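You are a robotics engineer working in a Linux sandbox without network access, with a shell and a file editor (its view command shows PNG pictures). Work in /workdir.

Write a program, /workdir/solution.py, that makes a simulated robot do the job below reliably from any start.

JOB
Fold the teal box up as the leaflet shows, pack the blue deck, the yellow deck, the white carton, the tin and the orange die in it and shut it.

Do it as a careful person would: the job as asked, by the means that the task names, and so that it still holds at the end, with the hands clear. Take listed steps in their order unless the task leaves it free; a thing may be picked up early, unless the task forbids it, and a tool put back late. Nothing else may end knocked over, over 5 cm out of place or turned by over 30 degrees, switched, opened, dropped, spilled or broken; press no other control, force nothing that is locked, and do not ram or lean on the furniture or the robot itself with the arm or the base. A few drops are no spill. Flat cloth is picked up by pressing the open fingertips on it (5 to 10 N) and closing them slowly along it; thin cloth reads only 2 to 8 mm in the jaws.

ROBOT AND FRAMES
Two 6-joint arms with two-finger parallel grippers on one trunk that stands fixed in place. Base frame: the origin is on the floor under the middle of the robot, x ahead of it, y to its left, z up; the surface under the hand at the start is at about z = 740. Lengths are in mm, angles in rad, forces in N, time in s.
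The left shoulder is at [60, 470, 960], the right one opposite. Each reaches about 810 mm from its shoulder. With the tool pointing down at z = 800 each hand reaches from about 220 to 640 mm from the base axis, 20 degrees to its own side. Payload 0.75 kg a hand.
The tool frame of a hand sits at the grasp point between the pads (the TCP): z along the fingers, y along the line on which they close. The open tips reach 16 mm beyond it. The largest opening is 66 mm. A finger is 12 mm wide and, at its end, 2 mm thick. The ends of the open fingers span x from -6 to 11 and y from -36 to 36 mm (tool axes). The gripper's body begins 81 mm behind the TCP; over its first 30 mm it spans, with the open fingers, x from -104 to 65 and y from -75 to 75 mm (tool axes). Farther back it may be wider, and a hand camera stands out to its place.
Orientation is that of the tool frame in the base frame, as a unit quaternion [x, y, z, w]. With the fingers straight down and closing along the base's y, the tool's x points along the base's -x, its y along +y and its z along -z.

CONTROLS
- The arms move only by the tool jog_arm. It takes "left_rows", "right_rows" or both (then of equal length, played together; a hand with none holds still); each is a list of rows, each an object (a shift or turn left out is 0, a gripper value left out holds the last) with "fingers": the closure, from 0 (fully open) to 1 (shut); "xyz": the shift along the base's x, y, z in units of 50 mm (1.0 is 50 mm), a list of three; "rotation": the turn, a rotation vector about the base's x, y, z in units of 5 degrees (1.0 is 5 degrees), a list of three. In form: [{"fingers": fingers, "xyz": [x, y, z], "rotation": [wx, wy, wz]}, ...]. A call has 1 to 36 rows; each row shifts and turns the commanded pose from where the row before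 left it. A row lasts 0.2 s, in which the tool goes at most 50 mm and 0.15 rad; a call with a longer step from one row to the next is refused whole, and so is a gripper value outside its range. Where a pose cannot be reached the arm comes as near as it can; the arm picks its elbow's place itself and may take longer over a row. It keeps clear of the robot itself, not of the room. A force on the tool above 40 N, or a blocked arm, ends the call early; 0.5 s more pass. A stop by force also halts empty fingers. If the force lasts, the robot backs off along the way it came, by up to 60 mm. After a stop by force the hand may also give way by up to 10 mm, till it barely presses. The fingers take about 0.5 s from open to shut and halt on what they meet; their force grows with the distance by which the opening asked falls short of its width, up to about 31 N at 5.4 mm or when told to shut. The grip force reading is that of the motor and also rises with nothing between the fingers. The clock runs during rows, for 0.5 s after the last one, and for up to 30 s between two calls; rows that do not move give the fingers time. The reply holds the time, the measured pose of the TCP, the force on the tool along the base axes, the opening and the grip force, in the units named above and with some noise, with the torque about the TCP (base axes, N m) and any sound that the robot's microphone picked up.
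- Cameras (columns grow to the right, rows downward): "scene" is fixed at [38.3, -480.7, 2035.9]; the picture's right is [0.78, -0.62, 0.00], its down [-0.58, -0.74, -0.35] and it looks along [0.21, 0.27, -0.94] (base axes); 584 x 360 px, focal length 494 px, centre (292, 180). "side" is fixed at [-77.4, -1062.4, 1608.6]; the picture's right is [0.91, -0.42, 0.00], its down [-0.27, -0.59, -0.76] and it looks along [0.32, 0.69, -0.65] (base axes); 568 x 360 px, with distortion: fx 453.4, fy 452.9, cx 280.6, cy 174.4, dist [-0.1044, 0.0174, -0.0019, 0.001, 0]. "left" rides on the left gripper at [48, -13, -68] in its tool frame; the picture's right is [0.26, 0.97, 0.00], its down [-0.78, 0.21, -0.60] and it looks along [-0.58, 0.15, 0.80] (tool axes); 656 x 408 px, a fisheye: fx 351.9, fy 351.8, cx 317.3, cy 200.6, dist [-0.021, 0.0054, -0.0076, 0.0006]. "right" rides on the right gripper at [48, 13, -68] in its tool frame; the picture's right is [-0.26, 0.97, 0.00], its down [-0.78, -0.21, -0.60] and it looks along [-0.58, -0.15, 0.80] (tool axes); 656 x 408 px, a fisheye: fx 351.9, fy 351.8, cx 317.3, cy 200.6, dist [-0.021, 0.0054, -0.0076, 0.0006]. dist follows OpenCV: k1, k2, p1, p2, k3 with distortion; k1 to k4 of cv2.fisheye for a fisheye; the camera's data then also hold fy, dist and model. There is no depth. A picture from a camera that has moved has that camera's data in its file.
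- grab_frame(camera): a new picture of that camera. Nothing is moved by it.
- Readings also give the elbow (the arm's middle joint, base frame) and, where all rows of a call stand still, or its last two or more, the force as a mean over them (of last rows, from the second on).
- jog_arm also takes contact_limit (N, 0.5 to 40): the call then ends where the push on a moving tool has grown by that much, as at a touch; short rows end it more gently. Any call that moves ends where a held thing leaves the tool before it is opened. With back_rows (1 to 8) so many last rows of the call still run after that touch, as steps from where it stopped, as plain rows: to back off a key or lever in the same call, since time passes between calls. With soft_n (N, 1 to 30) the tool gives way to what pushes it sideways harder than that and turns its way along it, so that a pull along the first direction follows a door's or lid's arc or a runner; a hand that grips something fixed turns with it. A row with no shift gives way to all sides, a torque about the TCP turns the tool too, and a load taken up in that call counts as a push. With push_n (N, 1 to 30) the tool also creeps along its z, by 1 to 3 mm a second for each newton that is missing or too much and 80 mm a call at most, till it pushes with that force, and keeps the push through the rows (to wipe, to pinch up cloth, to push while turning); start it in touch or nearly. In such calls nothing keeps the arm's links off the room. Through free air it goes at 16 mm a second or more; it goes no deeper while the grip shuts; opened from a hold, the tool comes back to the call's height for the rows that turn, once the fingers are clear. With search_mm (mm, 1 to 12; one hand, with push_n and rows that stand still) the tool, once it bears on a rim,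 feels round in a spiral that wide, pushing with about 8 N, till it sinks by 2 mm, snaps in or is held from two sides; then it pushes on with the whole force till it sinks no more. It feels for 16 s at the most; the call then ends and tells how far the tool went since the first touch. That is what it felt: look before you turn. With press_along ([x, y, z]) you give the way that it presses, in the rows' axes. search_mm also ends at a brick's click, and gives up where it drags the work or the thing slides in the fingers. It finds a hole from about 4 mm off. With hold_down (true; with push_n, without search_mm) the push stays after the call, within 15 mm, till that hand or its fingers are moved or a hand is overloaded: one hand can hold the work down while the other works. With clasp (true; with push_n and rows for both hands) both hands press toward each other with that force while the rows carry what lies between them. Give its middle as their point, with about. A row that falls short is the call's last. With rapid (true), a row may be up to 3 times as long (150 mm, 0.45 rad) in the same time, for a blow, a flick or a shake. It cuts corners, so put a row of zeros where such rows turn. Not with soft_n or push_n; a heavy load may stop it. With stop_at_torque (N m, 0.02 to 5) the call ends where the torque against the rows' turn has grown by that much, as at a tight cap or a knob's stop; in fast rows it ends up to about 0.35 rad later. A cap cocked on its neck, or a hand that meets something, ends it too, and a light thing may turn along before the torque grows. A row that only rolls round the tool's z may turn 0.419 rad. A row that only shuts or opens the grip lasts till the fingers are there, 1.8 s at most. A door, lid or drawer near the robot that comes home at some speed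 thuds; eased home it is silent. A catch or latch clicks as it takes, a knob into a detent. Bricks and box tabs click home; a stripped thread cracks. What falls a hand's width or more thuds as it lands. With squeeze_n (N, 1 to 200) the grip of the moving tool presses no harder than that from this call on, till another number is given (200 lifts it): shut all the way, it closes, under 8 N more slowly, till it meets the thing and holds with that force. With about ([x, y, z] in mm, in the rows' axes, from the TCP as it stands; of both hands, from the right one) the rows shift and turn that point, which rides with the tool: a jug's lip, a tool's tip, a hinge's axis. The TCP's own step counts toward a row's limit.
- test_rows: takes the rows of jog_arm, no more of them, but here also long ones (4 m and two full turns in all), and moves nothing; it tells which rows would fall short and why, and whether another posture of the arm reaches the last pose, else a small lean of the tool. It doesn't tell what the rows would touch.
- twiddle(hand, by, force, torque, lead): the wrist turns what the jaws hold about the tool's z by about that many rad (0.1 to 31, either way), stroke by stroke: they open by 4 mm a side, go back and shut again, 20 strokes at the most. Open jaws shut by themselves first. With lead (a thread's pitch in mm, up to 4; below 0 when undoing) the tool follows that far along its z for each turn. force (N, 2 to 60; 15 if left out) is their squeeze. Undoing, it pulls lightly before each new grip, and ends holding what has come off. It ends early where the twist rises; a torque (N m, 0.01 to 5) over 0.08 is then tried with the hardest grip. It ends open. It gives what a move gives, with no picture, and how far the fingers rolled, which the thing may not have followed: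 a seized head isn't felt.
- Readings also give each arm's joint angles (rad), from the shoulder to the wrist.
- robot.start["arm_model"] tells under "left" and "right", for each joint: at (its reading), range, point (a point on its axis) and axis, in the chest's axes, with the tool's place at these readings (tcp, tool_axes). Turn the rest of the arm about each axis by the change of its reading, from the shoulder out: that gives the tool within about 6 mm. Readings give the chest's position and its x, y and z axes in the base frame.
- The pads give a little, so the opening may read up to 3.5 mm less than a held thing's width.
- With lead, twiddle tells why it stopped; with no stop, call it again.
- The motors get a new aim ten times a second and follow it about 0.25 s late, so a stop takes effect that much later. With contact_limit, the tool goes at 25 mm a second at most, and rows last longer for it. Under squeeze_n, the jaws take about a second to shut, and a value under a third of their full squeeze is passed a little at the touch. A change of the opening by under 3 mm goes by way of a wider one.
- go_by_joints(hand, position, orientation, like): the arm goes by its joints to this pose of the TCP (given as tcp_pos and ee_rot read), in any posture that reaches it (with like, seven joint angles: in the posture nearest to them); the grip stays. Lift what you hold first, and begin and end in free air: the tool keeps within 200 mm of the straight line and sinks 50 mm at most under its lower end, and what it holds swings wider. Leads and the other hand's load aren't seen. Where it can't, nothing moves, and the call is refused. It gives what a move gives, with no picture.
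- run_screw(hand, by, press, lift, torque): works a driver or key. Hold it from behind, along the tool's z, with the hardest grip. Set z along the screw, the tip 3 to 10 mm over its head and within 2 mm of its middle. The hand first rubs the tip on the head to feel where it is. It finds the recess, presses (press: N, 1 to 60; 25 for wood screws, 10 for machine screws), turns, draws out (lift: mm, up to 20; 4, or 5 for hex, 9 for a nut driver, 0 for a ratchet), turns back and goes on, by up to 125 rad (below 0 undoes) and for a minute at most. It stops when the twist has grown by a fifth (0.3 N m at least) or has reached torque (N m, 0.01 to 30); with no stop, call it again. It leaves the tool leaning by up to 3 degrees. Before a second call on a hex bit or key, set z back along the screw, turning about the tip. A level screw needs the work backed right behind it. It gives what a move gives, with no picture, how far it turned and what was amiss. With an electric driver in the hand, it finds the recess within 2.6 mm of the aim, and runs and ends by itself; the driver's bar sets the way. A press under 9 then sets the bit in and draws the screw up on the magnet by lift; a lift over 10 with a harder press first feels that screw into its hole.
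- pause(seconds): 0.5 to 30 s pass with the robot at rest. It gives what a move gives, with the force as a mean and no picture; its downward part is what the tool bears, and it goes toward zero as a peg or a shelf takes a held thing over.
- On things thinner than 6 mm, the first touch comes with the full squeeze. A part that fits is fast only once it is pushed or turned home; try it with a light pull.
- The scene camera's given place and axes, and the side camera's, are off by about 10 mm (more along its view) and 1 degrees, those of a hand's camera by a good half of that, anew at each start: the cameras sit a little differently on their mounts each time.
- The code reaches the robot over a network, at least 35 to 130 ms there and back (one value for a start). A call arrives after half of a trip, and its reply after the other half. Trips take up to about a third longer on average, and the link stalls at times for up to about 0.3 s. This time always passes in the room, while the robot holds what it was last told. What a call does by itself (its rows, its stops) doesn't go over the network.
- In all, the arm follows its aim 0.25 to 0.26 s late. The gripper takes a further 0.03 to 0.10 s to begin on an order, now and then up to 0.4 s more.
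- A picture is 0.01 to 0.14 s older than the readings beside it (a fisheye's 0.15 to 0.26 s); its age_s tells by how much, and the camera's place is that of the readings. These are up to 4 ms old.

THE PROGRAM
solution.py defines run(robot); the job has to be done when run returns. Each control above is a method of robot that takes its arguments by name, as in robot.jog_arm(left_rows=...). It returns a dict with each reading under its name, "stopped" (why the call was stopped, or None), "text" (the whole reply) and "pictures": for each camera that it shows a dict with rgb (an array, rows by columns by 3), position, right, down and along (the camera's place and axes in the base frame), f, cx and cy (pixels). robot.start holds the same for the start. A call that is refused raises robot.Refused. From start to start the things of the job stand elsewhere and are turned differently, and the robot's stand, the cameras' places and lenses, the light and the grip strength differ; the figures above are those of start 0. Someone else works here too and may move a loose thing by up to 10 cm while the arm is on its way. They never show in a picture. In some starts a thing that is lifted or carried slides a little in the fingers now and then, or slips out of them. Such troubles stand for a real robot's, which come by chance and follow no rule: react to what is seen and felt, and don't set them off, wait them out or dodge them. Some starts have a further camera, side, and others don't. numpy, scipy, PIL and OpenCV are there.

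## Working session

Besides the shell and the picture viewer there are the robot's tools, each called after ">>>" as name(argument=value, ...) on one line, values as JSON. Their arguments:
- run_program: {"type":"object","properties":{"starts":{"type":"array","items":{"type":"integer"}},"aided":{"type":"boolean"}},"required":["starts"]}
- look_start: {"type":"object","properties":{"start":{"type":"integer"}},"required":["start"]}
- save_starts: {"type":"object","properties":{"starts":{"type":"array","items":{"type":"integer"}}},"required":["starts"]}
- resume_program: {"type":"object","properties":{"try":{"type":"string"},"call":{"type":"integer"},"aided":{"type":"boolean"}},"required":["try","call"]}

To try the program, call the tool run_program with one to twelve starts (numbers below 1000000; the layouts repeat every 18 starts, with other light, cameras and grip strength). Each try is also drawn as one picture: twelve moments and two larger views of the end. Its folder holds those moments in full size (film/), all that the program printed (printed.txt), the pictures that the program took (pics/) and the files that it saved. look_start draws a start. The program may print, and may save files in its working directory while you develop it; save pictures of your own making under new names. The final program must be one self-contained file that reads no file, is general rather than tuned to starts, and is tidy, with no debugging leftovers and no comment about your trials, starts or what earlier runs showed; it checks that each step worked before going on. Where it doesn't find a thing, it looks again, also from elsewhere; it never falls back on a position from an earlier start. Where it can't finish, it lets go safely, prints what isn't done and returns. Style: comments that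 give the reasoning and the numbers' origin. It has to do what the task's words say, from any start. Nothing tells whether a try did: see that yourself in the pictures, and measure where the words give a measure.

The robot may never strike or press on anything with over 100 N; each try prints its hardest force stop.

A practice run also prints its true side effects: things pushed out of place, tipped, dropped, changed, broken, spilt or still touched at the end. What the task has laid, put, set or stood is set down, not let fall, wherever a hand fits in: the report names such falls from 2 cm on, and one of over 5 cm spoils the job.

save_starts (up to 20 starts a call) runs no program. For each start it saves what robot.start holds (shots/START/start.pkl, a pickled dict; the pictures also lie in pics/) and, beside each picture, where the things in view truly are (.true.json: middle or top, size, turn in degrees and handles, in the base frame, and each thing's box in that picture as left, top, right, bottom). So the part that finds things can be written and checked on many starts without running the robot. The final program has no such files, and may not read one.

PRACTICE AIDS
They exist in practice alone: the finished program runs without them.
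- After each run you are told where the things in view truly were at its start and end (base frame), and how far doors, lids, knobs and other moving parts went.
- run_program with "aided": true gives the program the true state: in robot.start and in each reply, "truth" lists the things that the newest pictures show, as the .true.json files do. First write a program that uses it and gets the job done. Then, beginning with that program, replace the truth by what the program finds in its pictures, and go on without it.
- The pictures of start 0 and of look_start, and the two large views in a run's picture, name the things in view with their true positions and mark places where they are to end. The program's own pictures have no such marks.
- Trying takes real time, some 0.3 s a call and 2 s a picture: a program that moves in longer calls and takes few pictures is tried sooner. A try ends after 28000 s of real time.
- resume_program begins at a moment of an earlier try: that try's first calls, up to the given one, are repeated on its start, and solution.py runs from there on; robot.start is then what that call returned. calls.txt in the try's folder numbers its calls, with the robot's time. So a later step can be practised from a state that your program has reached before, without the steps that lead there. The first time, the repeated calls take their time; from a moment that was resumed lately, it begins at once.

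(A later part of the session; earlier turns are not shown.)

```bash
cd /workdir; cat src/f_watch.py src/g_fold.py
```

```text
# ---------------------------------------------------------------- keeping track

class Thing:
    """One of the things to pack. It is gripped across its size[0]."""

    def __init__(self, name, size, period, slot, slide, colour):
        self.name, self.size, self.period, self.slot, self.slide = name, vec(*size), period, slot, slide
        self.colour = colour
        self.foot, self.yaw = None, 0.0

    @property
    def round(self):
        return self.period < 90

    def yaws(self):
        return self.yaw + np.arange(0, 360, self.period)

    def corners(self, foot, yaw):
        if not self.round:
            return block(foot[:2], self.size, yaw, foot[2])
        return np.array([foot + vec(cosd(a) / 2, sind(a) / 2, z) * self.size for a in range(0, 360, 15) for z in (0, 1)])


def things():
    return [Thing("blue deck", (53, 73, 19), 180, (36, -36), 14, lambda g, b: [(b > 0.22) & (b - 0.45 * g > 0.13) & (g > 0.1)]),
            Thing("yellow deck", (53, 73, 19), 180, (-36, -36), 14, lambda g, b: [(b < pale) & (g > -0.27) for pale in (-0.5, -0.38)]),
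            Thing("white carton", (42, 56, 26), 180, (47, 31), 6, lambda g, b: [(abs(g - 0.02) < 0.19) & (abs(b - 0.04) < 0.19)]),
            Thing("tin", (47, 47, 24), 30, (-45, 29), 8, lambda g, b: [(g > 0.15) & (b < pale) for pale in (-0.2, -0.1)]),
            Thing("orange die", (25, 25, 25), 90, (2, 26), 6, lambda g, b: [(g < -0.35) & (b < -0.33), (g < -0.08) & (b < -0.1)])]


SIDE = {"left": 1, "right": -1}
# Fingertips (from the blank's middle), the fingers' direction and their closing line.
STANCES = {"left": [((0, 170, 170), (0, -0.45, -1), (1, 0, 0)), ((-60, 130, 150), (0.4, -0.5, -1), (0, 1, 0)),
                    ((30, 150, 200), (0.4, -0.7, -1), (0.5, 1, 0)), ((-70, 120, 130), (0.15, -0.75, -1), (0, 1, 0))],
           "right": [((0, -60, 150), (-0.5, 0, -1), (0, 1, 0)), ((-40, 0, 130), (0, -0.4, -1), (-1, 0.3, 0)),
                     ((60, -20, 130), (0.1, -0.3, -1), (-1, 0, 0)), ((0, -120, 150), (0, 0.1, -1), (-1, 0, 0)),
                     ((-60, -170, 130), (0, 0.7, -1), (0, 1, 0))]}


class Watch:
    """What the robot knows about the box and the table, and its ways of finding it out."""

    def __init__(self, rig):
        self.rig, self.left, self.right = rig, rig.arms["left"], rig.arms["right"]
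        self.box, self.doubt = Box(400, -170, 0), dict.fromkeys(CREASES, 0.3)
        self.things = things()
        self.otherwise = self.sight = self.board = self.board_edge = self.table_edge = None

    def go(self, hand, poses, within=None):
        """Travels over the walls, and with the right hand also over the raised lid."""
        high = hand == "right" and self.box.angle["back"] > 10
        self.rig.travel(hand, poses, 230 if high else 80, within)

    def park(self, hand):
        pose = Pose((300, 580 * SIDE[hand], 980), tool(-EZ, EY), OPEN)
        if np.linalg.norm(self.rig.arms[hand].p - pose.p) > 30:
            self.go(hand, [pose])

    def spread(self, shift, yaw, height=2.5, lean=0.5):
        return np.r_[shift, shift, yaw, height, lean, lean, [self.doubt[name] for name in CREASES]]

    def calibrate(self):
        """Both hands look at the flat blank from several sides."""
        self.park("right")
        self.park("left")
        for _ in range(3):
            scene = Sight(self.rig.look("scene"))
            self.box = self.box.moved(*search_box(scene, self.box, range(-180, 180, 4))[0])
            sightings, worst = [], np.inf
            for hand, arm in self.rig.arms.items():
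                for at, along, across in STANCES[hand]:
                    p = vec(self.box.x, self.box.y, TABLE) + at
                    poses = [Pose(p + s * (arm.shoulder - p), tool(along, across), OPEN) for s in np.arange(0, 0.4, 0.04)]
                    for pose in [pose for pose in poses if arm.reaches([pose], 0.08)][:1]:
                        self.go(hand, [pose])
                        new = all(s.arm is not arm for s in sightings)
                        fit = BoxFit(Sight(self.rig.look(hand)), self.box, self.spread(*((25, 5, 12, 3) if new else (10, 3, 8, 2)))).solve()
                        if fit.good:
                            sightings.append(Sighting(arm, fit))
                            place, worst = calibrate_joints([self.left, self.right], sightings, self.box.place)
                            self.box = self.box.moved(*place)
                self.park(hand)
            dbg('cal', len(sightings), '%.1f' % worst)
            if worst < 12 and all(sum(s.arm is arm for s in sightings) > 2 for arm in self.rig.arms.values()):
                self.align_scene()
                return self.map_table()
        raise Failed("the blank can't be seen well")

    def align_scene(self):
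        """Sets the scene camera right by the blank."""
        view = self.rig.look("scene")
        fit = BoxFit(Sight(view), self.box, self.spread(20, 2, 0.1, 0.01)).solve()
        if fit.good:
            seen = fit.box(fit.x)
            self.rig.scene_shift = np.r_[0, 0, np.radians(self.box.yaw - seen.yaw), self.box.at(*seen.local(view.pos)) - view.pos]
        dbg('scene %.2f' % fit.share)

    def map_board(self):
        self.park("right")
        self.park("left")
        self.sight = Sight(self.rig.look("scene"))
        self.board = find_board(self.sight)
        self.board_edge = self.board[:, 1].min()
        dbg('board', self.board.mean(0), '%.0f' % self.board_edge)

    def map_table(self):
        """Finds the board, the things on it and the table's edge."""
        self.map_board()
        self.table_edge = table_edge(self.sight)
        for thing in self.things:
            thing.foot = np.r_[self.board.mean(0), TABLE + BOARD]
            self.locate(thing, 170)
        dbg('edge', self.table_edge)

    def expect(self, bent, otherwise=None):
        """Notes what a step should have done to the creases, as name -> (angle, doubt), and
        the angles to which they spring back where it has failed."""
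        self.box = self.box.bent({name: angle for name, (angle, _) in bent.items()})
        self.doubt.update({name: doubt for name, (_, doubt) in bent.items()})
        self.otherwise = otherwise

    def see(self, hand, moved=(4, 1.5), hints=()):
        """Measures the box from where the hand is, given by how much it may have shifted and
        turned. Tells whether the picture showed it, with all creases that were in doubt."""
        self.sight = Sight(self.rig.look(hand))
        boxes = [self.box] + ([self.box.bent(self.otherwise)] if self.otherwise else [])
        fit = self.fit = max((BoxFit(self.sight, box, self.spread(*moved)).solve(hints) for box in boxes), key=lambda f: f.worth)
        if not fit.good or fit.doubt[6:].max() > 9:
            return False
        self.box, self.otherwise = fit.box(fit.x), None
        self.doubt = {name: min(self.doubt[name], max(doubt, 2.5), 5) for name, doubt in zip(CREASES, fit.doubt[6:])}
        return True

    def viewpoints(self, hand, target, distance):
        """Poses that put the target just beyond the fingertips in the hand's picture."""
        arm = self.rig.arms[hand]
        for swing, lean in ((0, 20), (0, 35), (50, 25), (-50, 25), (0, 50), (50, 45), (-50, 45)):
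            away = unit((target - arm.shoulder) * [1, 1, 0])
            ray = sind(lean) * away - cosd(lean) * EZ
            R = tool(ray, turn(EZ, 90 + swing) @ away) @ turn(EY, 17)
            pose = Pose(target - distance * ray - R @ arm.camera_at, R, OPEN)
            if arm.reaches([pose], 0.08):
                yield pose

    def survey(self, hand, target=(0, 0, 20), moved=(20, 8)):
        """Measures the box from high up; failing that, from elsewhere, and with the scene camera's help."""
        hints = []
        for k in range(5):
            around = self.box.moved(*hints[0]) if hints else self.box
            poses = list(self.viewpoints(hand, around.at(*target), 330))
            if poses:
                self.go(hand, [poses[k % len(poses)]])
            if self.see(hand, moved, hints):
                return
            moved = 40, 15
            hints = [search_box(Sight(self.rig.look("scene")), self.box, self.box.yaw + np.arange(-48, 49, 4))[0]]
        raise Failed("the box can't be seen well")

    def approach(self, hand, hover, target=(0, 0, 20)):
        """Goes to the pose hover() over the work and measures the box from there: what the hand
        sees itself is free of its arm's errors. Starts again where the box had been moved."""
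        for _ in range(3):
            self.go(hand, [hover()])
            before = self.box
            if not self.see(hand, (6, 2.5)):
                self.survey(hand, target)
                self.go(hand, [hover()])
            if self.box.off(before) < 20:
                return

    def ground(self, place):
        """The height of what a thing at this place stands on."""
        if np.all(np.abs(self.box.local([*place[:2], 0])[:2]) < (SIDE_X, END_Y)):
            return TABLE + CARD
        return TABLE + BOARD * (cv2.pointPolygonTest(self.board, tuple(place[:2]), True) > -3)

    def locate(self, thing, reach):
        """Looks for a thing in the last picture, so far round its last place."""
        place, share = search_thing(self.sight, thing, thing.foot, reach, self.table_edge)
        foot = np.r_[place[:2], self.ground(place)]
        if foot[2] != thing.foot[2]:
            place, share = search_thing(self.sight, thing, foot, 20, self.table_edge)
        self.share = share
        if share > 0.5:
            thing.foot, thing.yaw = np.r_[place[:2], foot[2]], place[2]
        return share > 0.5

    def hunt(self, thing):
        """Looks for a thing from high up: at its last place, in the box, and round the board."""
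        middle = self.board.mean(0)
        for place in (thing.foot[:2], self.box.place[:2], *(self.board + middle) / 2, *(1.4 * self.board - 0.4 * middle)):
            for pose in list(self.viewpoints("left", np.r_[place, TABLE], 330))[:1]:
                self.go("left", [pose])
                self.sight = Sight(self.rig.look("left"))
                if self.locate(thing, 400):
                    return
        self.park("left")
        self.sight = Sight(self.rig.look("scene"))
        if not self.locate(thing, 500):
            raise Failed(f"the {thing.name} can't be found")


# ---------------------------------------------------------------- folding

class Section:
    """An upright plane across a crease: u runs outward from it, z up from the table."""

    def __init__(self, box, x, y, outward, camera, lean=0.0):
        self.origin, self.out, self.lean = box.at(x, y), box.R @ unit([*outward, 0]), lean
        self.side = np.sign(np.cross(self.out, -EZ) @ box.R @ [*camera, 0])

    def at(self, u, z):
        return self.origin + u * self.out + z * EZ

    def local(self, p):
        return vec((p - self.origin) @ self.out, p[2] - TABLE)

    def pose(self, u, z, tilt, opening, finger=0, ask=None, push=0, step=5.0, inward=0):
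        """The outer fingertip (finger = 1), the inner one (-1) or their middle (0) at (u, z).
        A positive tilt leans the hand inward, which raises the outer finger."""
        across = cosd(tilt) * self.out + sind(tilt) * EZ
        R = tool(sind(tilt) * self.out - cosd(tilt) * EZ, self.side * across)
        p = self.at(u, z) - finger * across * opening / 2 - R[:, 2] * TIP_HALF * abs(sind(self.lean))
        return Pose(p, R @ turn(EY, -self.lean),
                    opening if ask is None else ask, -push * EZ - inward * self.out, step)

    def holding(self, angle, r, opening=0.0, lift=0.0, step=5.0):
        """The fingers along a panel that stands at this angle, their tips r from the crease."""
        return self.pose(r * cosd(angle), CARD / 2 + r * sind(angle) + lift, angle - 90, opening, step=step)

    def tip(self, arm, finger):
        return self.local(arm.p + finger * self.side * arm.R[:, 1] * arm.opening / 2)

    def tilt(self, arm):
        return np.degrees(np.arcsin(self.side * arm.R[2, 1]))


class Slipped(Exception):
    """A stroke was cut short."""


class Lever:
    """One hand folding a panel: the inner fingertip pins the blank a little inside the crease,
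    and the outer finger works on the panel. All forces stay between the two fingers."""

    def __init__(self, rig, hand, cut, width):
        self.rig, self.hand, self.arm, self.cut, self.width = rig, hand, rig.arms[hand], cut, width
        self.pin = self.behind = self.last = None
        self.level = -2.0

    def pose(self, tilt, span, squeeze=0.0, push=15, step=1.5):
        # Tilted, the finger stands on the far corner of its 2 mm end.
        return self.cut.pose(self.pin - 2 * (1 - cosd(tilt)), CARD + 2 * sind(max(tilt, 0)), tilt, span, -1,
                             ask=span - squeeze, push=push, step=step)

    def move(self, poses, rest=0, **options):
        if self.rig.move(self.hand, poses, begin=self.last, rest=rest, **options):
            raise Slipped
        self.last = poses[-1]

    def span(self, tilt, angle):
        return self.behind * cosd(tilt) + self.width * cosd(angle - tilt)

    def seat(self):
        """Sets the outer fingertip on the table beside a flat panel. Closing at a slight tilt
        brings the inner one down on the blank, which it draws up to the outer one."""
        cut, arm, edge = self.cut, self.arm, self.width + 8
        self.rig.travel(self.hand, [cut.pose(edge + 1, z, -4.5, OPEN, 1, step=s) for z, s in ((60, 30), (6, 12))], within=1.5)
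        self.move([cut.pose(edge + 1, 0, -4.5, OPEN, 1, push=18, step=2)], squeeze_n=4.5)
        for self.level in np.arange(-3, -0.5, 0.35):
            both = cut.pose(edge, 0, self.level, OPEN, 1, push=18, step=0.5)
            self.move([cut.pose(edge, 0, -4.5, arm.opening, 1, push=18), cut.pose(edge, 0, -4.5, OPEN, 1, push=18, step=2),
                       both, both, cut.pose(edge, 0, self.level, OPEN - 11, 1, ask=OPEN - 16, push=18, step=0.8)], rest=2)
            dbg('.%.0f/%.0f' % (OPEN - arm.opening, arm.grip))
            if arm.opening > OPEN - 13.3 or 'MOCK' in globals():
                self.pin = edge - arm.opening - 5
                return
        raise Slipped

    def lift(self):
        """The first stroke, in one gentle move, as the finger has only the card's thickness to hold on to."""
        wide, poses = self.arm.opening, []
        for tilt in (*np.arange(self.level, 5.5), 8, 12, 16):
            poses.append(self.pose(tilt, wide, 8, push=20, step=1))
            self.pin -= 0.5
        self.move(poses, squeeze_n=8)
        self.behind, self.level = self.arm.opening - self.width + 1, self.level + 0.3
        dbg('b%.0f/%.0f' % (self.behind, self.arm.grip))
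        return self.arm.grip > 1.5 and self.arm.opening > wide - 6

    def meet(self, rest):
        """Takes a raised edge: the outer finger shoves the blank along by a little, which
        makes the distance from the edge to the pin exact."""
        cut = self.cut
        reach = self.width * cosd(rest) + CARD / 2 * sind(rest)
        self.behind = min(25.0, OPEN - 2 - reach)
        wide, z = reach + self.behind, np.interp(rest, (6, 15), (1.5, 3))
        self.pin = -self.behind - 1
        self.rig.travel(self.hand, [cut.pose(reach + 7, h, -3, wide, 1, step=s) for h, s in ((75, 30), (z + 2, 12))], within=2)
        self.move([cut.pose(reach - 1, z, -3, wide, 1, step=2), self.pose(-1, wide),
                   self.pose(-1, wide, 7, push=21)], rest=2, squeeze_n=5)
        dbg('meet%.0f'%(self.arm.opening - wide))
        self.behind += self.arm.opening - wide

    def rock(self, rest, tilts, squeeze):
        """Rocks the hand over with the panel's edge squeezed: the edge sticks to the finger.
        Returns the panel's angle, or None where the edge got away."""
        depth = self.width * sind(rest - self.level) - self.behind * sind(self.level)
        poses = []
        for t in tilts:
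            angle = t + np.degrees(np.arcsin(min((self.behind * sind(t) + depth) / self.width, 0.85)))
            self.pin -= 1.5 if t == 2 else 0.3
            poses.append(self.pose(t, self.span(t, angle), 7, push=21 + t / 8, step=2))
        self.move(poses, squeeze_n=squeeze)
        dbg('r%.0f:%.0f/%.0f'%(angle,self.arm.opening - self.span(t, angle),self.arm.grip))
        return angle if self.arm.grip > 1.5 else None

    def bite(self, tilt, rest):
        """Lets the panel spring back, and takes its edge again, farther up the finger."""
        level = self.level + rest / 8
        self.move([self.pose(tilt, self.arm.opening, 3, push=9, step=3), self.pose(tilt, OPEN, push=9, step=2),
                   self.pose(level, OPEN, step=4), self.pose(level, OPEN),
                   self.pose(level, self.span(level, rest), 7, push=21)], rest=2, squeeze_n=5)
        self.behind += self.arm.opening - self.span(level, rest)

    def release(self, tilt):
        self.move([self.pose(tilt, s) for s in np.linspace(self.arm.opening, 60, 5)[1:]] + [self.pose(5, OPEN, step=5)])

    def prise(self, rest):
        """Gives a panel that lies (nearly) flat a lasting bend, in small strokes."""
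        tilt = None
        if rest < 10:
            self.seat()
            tilt, rest = 16, 7
            if not self.lift():
                return self.release(tilt)
        else:
            self.meet(rest)
        for _ in range(3):
            if tilt:
                self.bite(tilt, rest)
            tilt = 24
            angle = self.rock(rest, (2, *range(8, tilt + 1, 4)), 7)
            rest = max(rest, 0.56 * (angle - 12)) if angle else rest
            if rest > 24 or self.behind < 6:
                break
        self.release(tilt)

    def turn_over(self, rest):
        """Takes a panel that stands at 20 degrees or more past the upright."""
        self.meet(rest)
        self.rock(rest, (2, 8, 12, 16), 7)
        # Tilted, the push on the pin closes the fingers by itself, so the motor has to ease off.
        self.rock(rest, range(18, 39, 4), 3.5)
        spans = np.linspace(self.arm.opening, 0.75 * self.behind * cosd(38), 10)[1:]
        self.move([self.pose(38, s, 1, push=22) for s in spans], rest=2, squeeze_n=8)
        self.release(38)


def let_go(rig, hand, up=50.0, opening=OPEN):
    arm = rig.arms[hand]
    p, R = arm.p, arm.R
    rig.move(hand, [Pose(p + 2 * EZ, R, step=4), Pose(p + 4 * EZ, R, opening, step=0.7), Pose(p + up * EZ, R, step=15)])


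class OutOfReach(Failed):
    """Found in planning, before the hand has moved."""


def first(arm, ways):
    """The first of these (choice, poses) that the arm can follow."""
    ways = list(ways)
    for margin in (0.08, 0.02):
        for choice, poses in ways:
            if arm.reaches(poses, margin):
                return choice
    raise OutOfReach(f"the {arm.name} hand can't reach its work")


class Grip:
    """A hand's pinch on a standing wall, by which it carries the box or holds it down. It keeps
    to the box as its own hand has seen it."""

    def __init__(self, rig, hand, box, x, y, camera, lean):
        self.rig, self.hand, self.box = rig, hand, box
        self.x, self.y, self.camera, self.lean, self.wall = x, y, camera, lean, 89.0

    def cut(self, box=None):
        if abs(self.x) == SIDE_X:
            return Section(box or self.box, self.x, self.y, (self.x, 0), (0, self.camera), self.lean)
        return Section(box or self.box, self.x, self.y, (0, self.y), (self.camera, 0), self.lean)

    def pose(self, up=0.0, opening=0.0, push=0.0, step=8.0, box=None):
        return self.cut(box).pose(13 * cosd(self.wall), 14 + up, self.wall - 90, opening, push=push, step=step)

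    @property
    def holds(self):
        dbg('g%.1f' % self.rig.arms[self.hand].opening)
        return self.rig.arms[self.hand].opening > 0.7 or 'MOCK' in globals()

    def hold(self, up=0.0, push=0.0, step=8.0):
        self.rig.move(self.hand, [self.pose(up, push=push, step=step)])

    def renew(self):
        """Lets the box drop flat, should it have tilted in the fingers, and holds it down again."""
        self.rig.move(self.hand, [self.pose()] + [self.pose(0, 18)] * 3 + [self.pose()] * 4 + [self.pose(push=10), self.pose(push=20)])

    def take(self):
        self.rig.travel(self.hand, [self.pose(60, 46, step=30), self.pose(0, 46, step=12)], within=2.5)
        self.rig.move(self.hand, [self.pose()], rest=3, squeeze_n=200)

    def carry(self, *place):
        start, self.box = self.box, self.box.moved(*place)
        self.rig.move(self.hand, [self.pose(4, box=start.toward(self.box, s)) for s in (0, 0.33, 0.67, 1)] + [self.pose()])
```

```bash
cd /workdir; sed -n 1,300p src/h_job.py
```

```text
class Job(Watch):
    """The steps of the leaflet, the packing and the shutting."""

    grip = board_home = None

    def shove(self, hand, start, end, z):
        """Pushes something away from the hand's side with both open fingertips, from their
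        leading edge at start to end."""
        ahead = -SIDE[hand] * EY
        ways = [[Pose(vec(*p, TABLE + z + up + TIP_HALF * sind(lean)) - TIP_HALF * ahead, tool(sind(lean) * ahead - cosd(lean) * EZ, k * EX), OPEN,
                      -6 * EZ * (z + up == 0), step)
                 for p, up, step in ((start, 70, 30), (start, 6, 12), (start, 0, 2), (end, 0, 6), (end - 15 * ahead[:2], 4, 8), (end - 15 * ahead[:2], 70, 20))]
                for lean in (15, 25, 35, 45) for k in (1, -1)]
        way = first(self.rig.arms[hand], ((w, w) for w in ways))
        self.go(hand, way[:2], within=1.5)
        self.rig.move(hand, way[2:])

    def make_room(self):
        for _ in range(3):
            if self.board_edge < -10:
                middle = self.board.mean(0)
                self.board_home = middle if self.board_home is None else self.board_home
                self.shove("right", vec(middle[0], self.board_edge - 20), vec(middle[0] - 10, 10), 0)
                self.map_table()

    def put_board_back(self):
        for _ in range(0 if self.board_home is None else 3):
            self.map_board()
            shift = self.board_home - self.board.mean(0)
            if np.linalg.norm(shift) < 25:
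                return
            front = self.box.at(0, END_Y)[:2]
            if front[1] > self.board_edge + shift[1] - 10:
                self.shove("left", front + (0, 20), vec(front[0], self.board_edge + shift[1] - 20), 22)
                self.box = self.box.moved(self.box.x, self.board_edge + shift[1] - 20 - END_Y, self.box.yaw)
                self.survey("left")
            far = self.board[np.argsort(self.board[:, 1])[2:]].mean(0)
            self.shove("left", far + (0, 20), far + shift, 0)

    def blank_y(self):
        return min(self.board_edge - 215, -175)

    def slide(self, x, y):
        """Drags the flat blank under the open fingertips."""
        def way():
            def ways():
                for lean in (0, 15, 25, 35):
                    for outward, camera in (((1, 0), (0, -1)), ((0, 1), (-1, 0))):
                        far = vec(x, y) + 12 * unit(vec(x, y) - self.box.place[:2])
                        start, end = (Section(box, 0, -40, outward, camera, lean) for box in (self.box, self.box.moved(*far, self.box.yaw)))
                        poses = [start.pose(0, 70, 0, OPEN, step=30), start.pose(0, 10, 0, OPEN, step=12),
                                 start.pose(0, CARD, 0, OPEN, push=12, step=1.5), end.pose(0, CARD, 0, OPEN, push=12, step=6)]
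                        yield poses, poses
            return first(self.right, ways())
        self.approach("right", lambda: way()[0])
        poses = way()
        self.rig.go("right", poses[:2], within=2)
        self.rig.move("right", poses[2:3], rest=2)
        self.rig.move("right", poses[3:], rest=3)
        let_go(self.rig, "right", 70)
        self.box = self.box.moved(x, y, self.box.yaw)
        self.survey("right")

    def lay_out(self):
        for _ in range(3):
            if np.linalg.norm((self.box.at(SIDE_X, 0) - self.right.shoulder)[:2]) > 520:
                self.slide(368, min(self.box.y, self.blank_y() - 5))

    def lever_cut(self, s):
        def ways():
            for lean in (0, 12, 20):
                for y in (-10, -30, 15, -45, 40):
                    for camera in (-1, 1):
                        cut = Section(self.box, s * SIDE_X, y, (s, 0), (0, camera), -camera * lean)
                        yield cut, [cut.pose(54, 70, -4, OPEN, 1), cut.pose(54, -8, -4, OPEN, 1),
                                    cut.pose(-34, 0, 38, 30, -1), cut.pose(-34, 0, 38, 12, -1)]
        return first(self.right, ways())

    def lever(self, s):
        name = f"side{s}"
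        rest, lever = self.box.angle[name], Lever(self.rig, "right", self.lever_cut(s), WALL)
        try:
            if rest < 19:
                lever.prise(rest)
            else:
                lever.turn_over(rest)
        except Slipped:
            dbg('slipped')
        let_go(self.rig, "right", 70)
        self.expect({name: (rest + (20 if rest < 19 else 35), 20)})
        if not self.see("right", (12, 3)):
            self.survey("right")

    def roll_wall(self, s, place):
        rig, name = self.rig, f"side{s}"
        start = max(self.box.angle[name], 75)

        def arc(grip, angles, opening=0.0, box=None):
            return [grip.cut(box).holding(a, 17, opening, 1) for a in angles]
        grips = [Grip(rig, "right", self.box, s * SIDE_X, y, camera, -camera * lean)
                 for lean in (0, 15, 25) for y in (-10, -35) for camera in (-1, 1)]
        grip = first(self.right, ((g, [g.cut().holding(start, 75)] + arc(g, (start, 90)) + arc(g, (90, 143), box=Box(*place))) for g in grips))
        self.go("right", [grip.cut().holding(start, 70, 50, step=30), grip.cut().holding(start, 17, 50, 1, 12)], within=2.5)
        rig.move("right", arc(grip, [start]), rest=3, squeeze_n=200)
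        if grip.holds:
            grip.carry(*place)
            rig.move("right", arc(grip, (100, 115, 130, 143)), rest=22)
            rig.move("right", arc(grip, (125, 105, 88)))
        let_go(rig, "right", 70, 46)
        self.box = grip.box
        self.expect({name: (80, 20)})
        self.survey("right", moved=(12, 4))

    def side_wall(self, s, place):
        name = f"side{s}"
        self.approach("right", lambda: self.lever_cut(s).pose(WALL + 5, 70, -4, OPEN, 1, step=30))
        for _ in range(14):
            if self.box.angle[name] < 50:
                if self.box.x < 335:
                    self.slide(368, self.box.y)
                    self.approach("right", lambda: self.lever_cut(s).pose(WALL + 5, 70, -4, OPEN, 1, step=30))
                self.lever(s)
            else:
                self.roll_wall(s, place)
                if self.box.angle[name] > 70 and self.box.off(Box(*place)) < 40:
                    return
        raise Failed("a side wall would not stay up")

    def side_walls(self):
        self.lay_out()
        self.side_wall(1, (max(397, self.table_edge + 155), self.blank_y(), 0))
        self.side_wall(-1, (382, self.blank_y(), 0))

    def roll_ear(self, s, end, latched):
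        rig, box, name = self.rig, self.box, f"{'front' if end > 0 else 'back'} ear{s}"
        most, r, low = (160, 38, 20) if latched else (140, 32, 17)

        def pose(side, angle, up=low, opening=0.0, step=5.0):
            wall = 89 if latched else np.interp(angle, (30, 90), (89, 82))
            return box.bent({name: angle, f"side{s}": wall}).holding(
                name, s * (SIDE_X + up), end * (EAR_Y + r), (-s, 0), side, opening, step)
        now = box.angle[name]
        angles = np.linspace(now, most, 7)
        side = first(self.right, ((k, [pose(k, a) for a in angles]) for k in (1, -1)))
        self.go("right", [pose(side, now, 70, 40), pose(side, now, low, 40, 12)], within=2)
        rig.move("right", [pose(side, now)], rest=3, squeeze_n=200)
        rig.move("right", [pose(side, a, step=5 if a < 115 else 0.8) for a in angles], rest=15)
        self.note("right")
        free = 0.58 * most
        rig.move("right", [pose(side, 110), pose(side, free), *[pose(side, free, opening=30)] * 2, pose(side, free, 70, 30, 15)])
        self.expect({name: (max(now, 55), 20)})
        self.survey("right", (s * 30, end * 30, 20), (4, 2) if latched else (20, 8))

    def square(self, x):
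        """Sets the loose box straight, by a side wall."""
        self.take_hold("right", [(s * SIDE_X, -10, camera, -camera * lean) for lean in (0, 15, 25, 35)
                                 for s in (1, -1) for camera in (-1, 1)], (x, self.blank_y(), 0))
        let_go(self.rig, "right", 70, 46)
        self.survey("right", moved=(12, 4))

    def ear(self, s, end, least, latched=False):
        name = f"{'front' if end > 0 else 'back'} ear{s}"
        for _ in range(4):
            if self.box.angle[name] < least:
                try:
                    self.roll_ear(s, end, latched)
                except OutOfReach:
                    if latched:
                        raise
                    self.square(395 - 12 * s)
        if self.box.angle[name] < least - 12:
            raise Failed("an ear would not stay folded")

    def ears(self):
        self.ear(1, 1, 62)
        ears = [(1, -1), (-1, -1), (-1, 1)]
        while ears:
            # The loose box turns along with an ear, so the next one is to turn it back.
            ears.sort(key=lambda ear: ear[0] * ear[1] * self.box.yaw)
            self.ear(*ears.pop(0), 62)

    def take_hold(self, hand, spots, place):
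        """Pinches a wall at the first of these spots in reach, and carries the box to a place."""
        for _ in range(3):
            grips = (Grip(self.rig, hand, self.box, *spot) for spot in spots)
            grip = self.grip = first(self.rig.arms[hand], ((g, [g.pose(60), g.pose(), g.pose(box=Box(*place))]) for g in grips))
            grip.take()
            if grip.holds:
                grip.carry(*place)
                self.box = grip.box
            if grip.holds:
                return grip
            let_go(self.rig, hand, 70, 46)
            self.survey(hand)
        raise Failed("the box can't be held")

    def front_cut(self, x=-55, lean=0):
        return Section(self.box, x, END_Y, (0, 1), (-1, 0), lean)

    def raise_front(self):
        rig, left = self.rig, self.left
        grip = self.take_hold("right", [(-SIDE_X, -30, 1, lean) for lean in (-30, -20, -40)],
                              (max(395, self.table_edge + 112), min(self.board_edge - 215, -165), 0))

        def outer(u, z, tilt=-40, opening=OPEN, step=5, lean=0):
            return self.front_cut(lean=lean).pose(u, z, tilt, opening, 1, step=step)
        self.approach("left", lambda: outer(100, 90, step=30))
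        grip.hold(32)
        rig.go("left", [outer(100, 70, step=30), outer(100, 18, step=12)], within=2.5)
        rig.move("left", [outer(88, 8), outer(70, 7)])
        grip.wall = 78
        grip.hold(push=15, step=3)
        rig.move("left", [outer(70 * cosd(a), 70 * sind(a)) for a in (10, 25, 40, 55, 70)])
        self.note("left")
        grip.hold(push=4)
        self.box = grip.box = self.box.moved(388, min(self.board_edge - 122, -100), 0)
        rig.play({"left": left.plan([outer(8, 72, opening=40, step=6, lean=10)]), "right": self.right.plan([grip.pose(push=4, step=6)])})
        grip.wall = 89
        grip.hold(push=20)
        self.expect({"front": (72, 9), "top": (12, 8), "inner": (0, 3), "front ear1": (85, 5), "front ear-1": (88, 5)})
        self.see("left", (6, 2.5))
        rig.move("left", [outer(-3.5 - 30 * sind(a), 47 + 30 * cosd(a), -40 + a / 9, 32, 3, 10) for a in (0, 20, 40, 60, 80, 90)], rest=8)
        self.note("left")
        rig.move("left", [outer(-20, 75, -32, 32, lean=10), outer(35, 105, -30, 20, 15, 10), outer(70, 110, -30, OPEN, 15, 10)])
        self.expect({"front": (51, 20), "top": (34, 12), "inner": (2, 4), "front ear1": (82, 5), "front ear-1": (86, 5)})
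        if not self.see("left"):
            self.survey("left")

    def roll_over(self):
        rig, cut, clicks = self.rig, self.front_cut(-52, 10), self.rig.clicks

        def inner(u, z, tilt, opening, down=0, inward=0, step=4):
            return cut.pose(u, z, tilt, opening, -1, push=down, inward=inward, step=step)
        if self.box.angle["inner"] < 30:
            rig.go("left", [inner(70, 95, -25, 0, step=10), inner(65, 52, -25, 0, step=10)])
            rig.move("left", [inner(73 * cosd(a), 73 * sind(a), t, o) for a, t, o in ((50, -25, 0), (62, -30, 0), (75, -38, 28), (90, -44, 56))])
            rig.move("left", [inner(-24, 69, -46, 60, inward=2)])
        else:
            front = self.box.angle["front"]
            rig.go("left", [cut.pose(WALL * cosd(front) + 9, z, -42, 62, 1, step=15) for z in (70, max(14, WALL * sind(front) - 14))])
            rig.move("left", [cut.pose(2 + 25 * cosd(a), 25 * sind(a), -42, 62, 1, inward=2, step=4) for a in (35, 55, 75, 88)])
        rig.move("left", [inner(-35, 55, -42, 56, 5)], squeeze_n=25)
        rig.move("left", [inner(u, z, tilt, (2.5 - u) / cosd(tilt), down, step=3)
                          for u, z, tilt, down in ((-37, 38, -24, 8), (-32, 25, -10, 7), (-27, 14, -2, 7), (-26, 3, 0, 10))], rest=2)
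        for _ in range(3):
            rig.move("left", [inner(-26, 3, 0, 28, 4), inner(-17, 3, 0, 18, 2, step=2), inner(-8, 6, 0, 9, step=1.5), inner(-5, 9, 0, 3, step=1)], rest=3, squeeze_n=200)
            self.note("left")
            if self.left.opening < 13:
                break
            rig.move("left", [inner(-29, 10, 0, 31), inner(-29, 3, 0, 31, 10, step=2)], rest=2)
        for k, squeeze in enumerate((6, 6, 8, 4.5, 10)):
            if rig.clicks < clicks + 2 and self.left.opening < 13:
                if k:
                    rig.move("left", [inner(-10, 4, 0, 13, step=1), inner(-10, 13, 0, 13, step=2), inner(-5, 13, 0, 3, step=1)], rest=3, squeeze_n=200)
                rig.move("left", [inner(-5, 9, 0, 3)] * 3 + [inner(-5, 3, 0, 3, 10 + 1.5 * squeeze, step=0.5)], rest=3, squeeze_n=squeeze)
                self.note("left")
        rig.move("left", [cut.pose(-3.5, 6, 0, 30)] * 2, squeeze_n=200)
        self.check_front()

    def check_front(self):
        cut = self.front_cut(-52, 10)
        self.rig.move("left", [cut.pose(-3.5, 60, -8, 36, step=15), cut.pose(0, 100, -15, OPEN, step=15)])
        self.expect({"front": (89, 8), "top": (83, 8), "inner": (96, 8), "front ear1": (87, 3), "front ear-1": (88, 3),
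                     "side1": (89, 3), "side-1": (89, 2)}, {"front": 48, "top": 54, "inner": 60, "side1": 83})
        if not self.see("left"):
            self.survey("left")

    def pin(self, force, x=-30, along=(0.25, -0.4, -1)):
        """The left fingertips press on the top of the front wall."""
        ways = [[Pose(self.box.at(x, 78, z), self.box.R @ tool(along, (k, 0, 0)), 0, (0, 0, -push), step)
                 for z, push, step in ((75, 0, 30), (50, 0, 8), (45, force, 1.5))] for k in (1, -1)]
        way = first(self.left, ((w, w) for w in ways))
        self.go("left", way[:2], within=2)
        self.rig.move("left", way[2:], rest=3)
        self.note("left")

    def front_wall(self):
        rig, clicks, pressed = self.rig, self.rig.clicks, False
        for _ in range(8):
            if self.box.angle["front"] < 22:
                self.raise_front()
                if self.box.angle["front"] < 22:
                    self.grip.hold()
                    let_go(rig, "right", 80, 46)
            elif self.box.angle["front"] < 75:
                self.roll_over()
                pressed = False
            else:
                self.pin(22)
                if rig.clicks >= clicks + 2 or pressed:
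                    self.grip.hold()
                    let_go(rig, "right", 80, 46)
                    self.expect({"front": (89.5, 0.3), "top": (83, 0.3), "inner": (96, 0.3), "front ear1": (89.5, 0.3),
                                 "front ear-1": (89.5, 0.3), "side1": (90.5, 1), "side-1": (89.5, 1)})
                    return self.survey("right", (0, -30, 20), (6, 2))
                self.check_front()
                pressed = True
        raise Failed("the front wall would not roll over")
```

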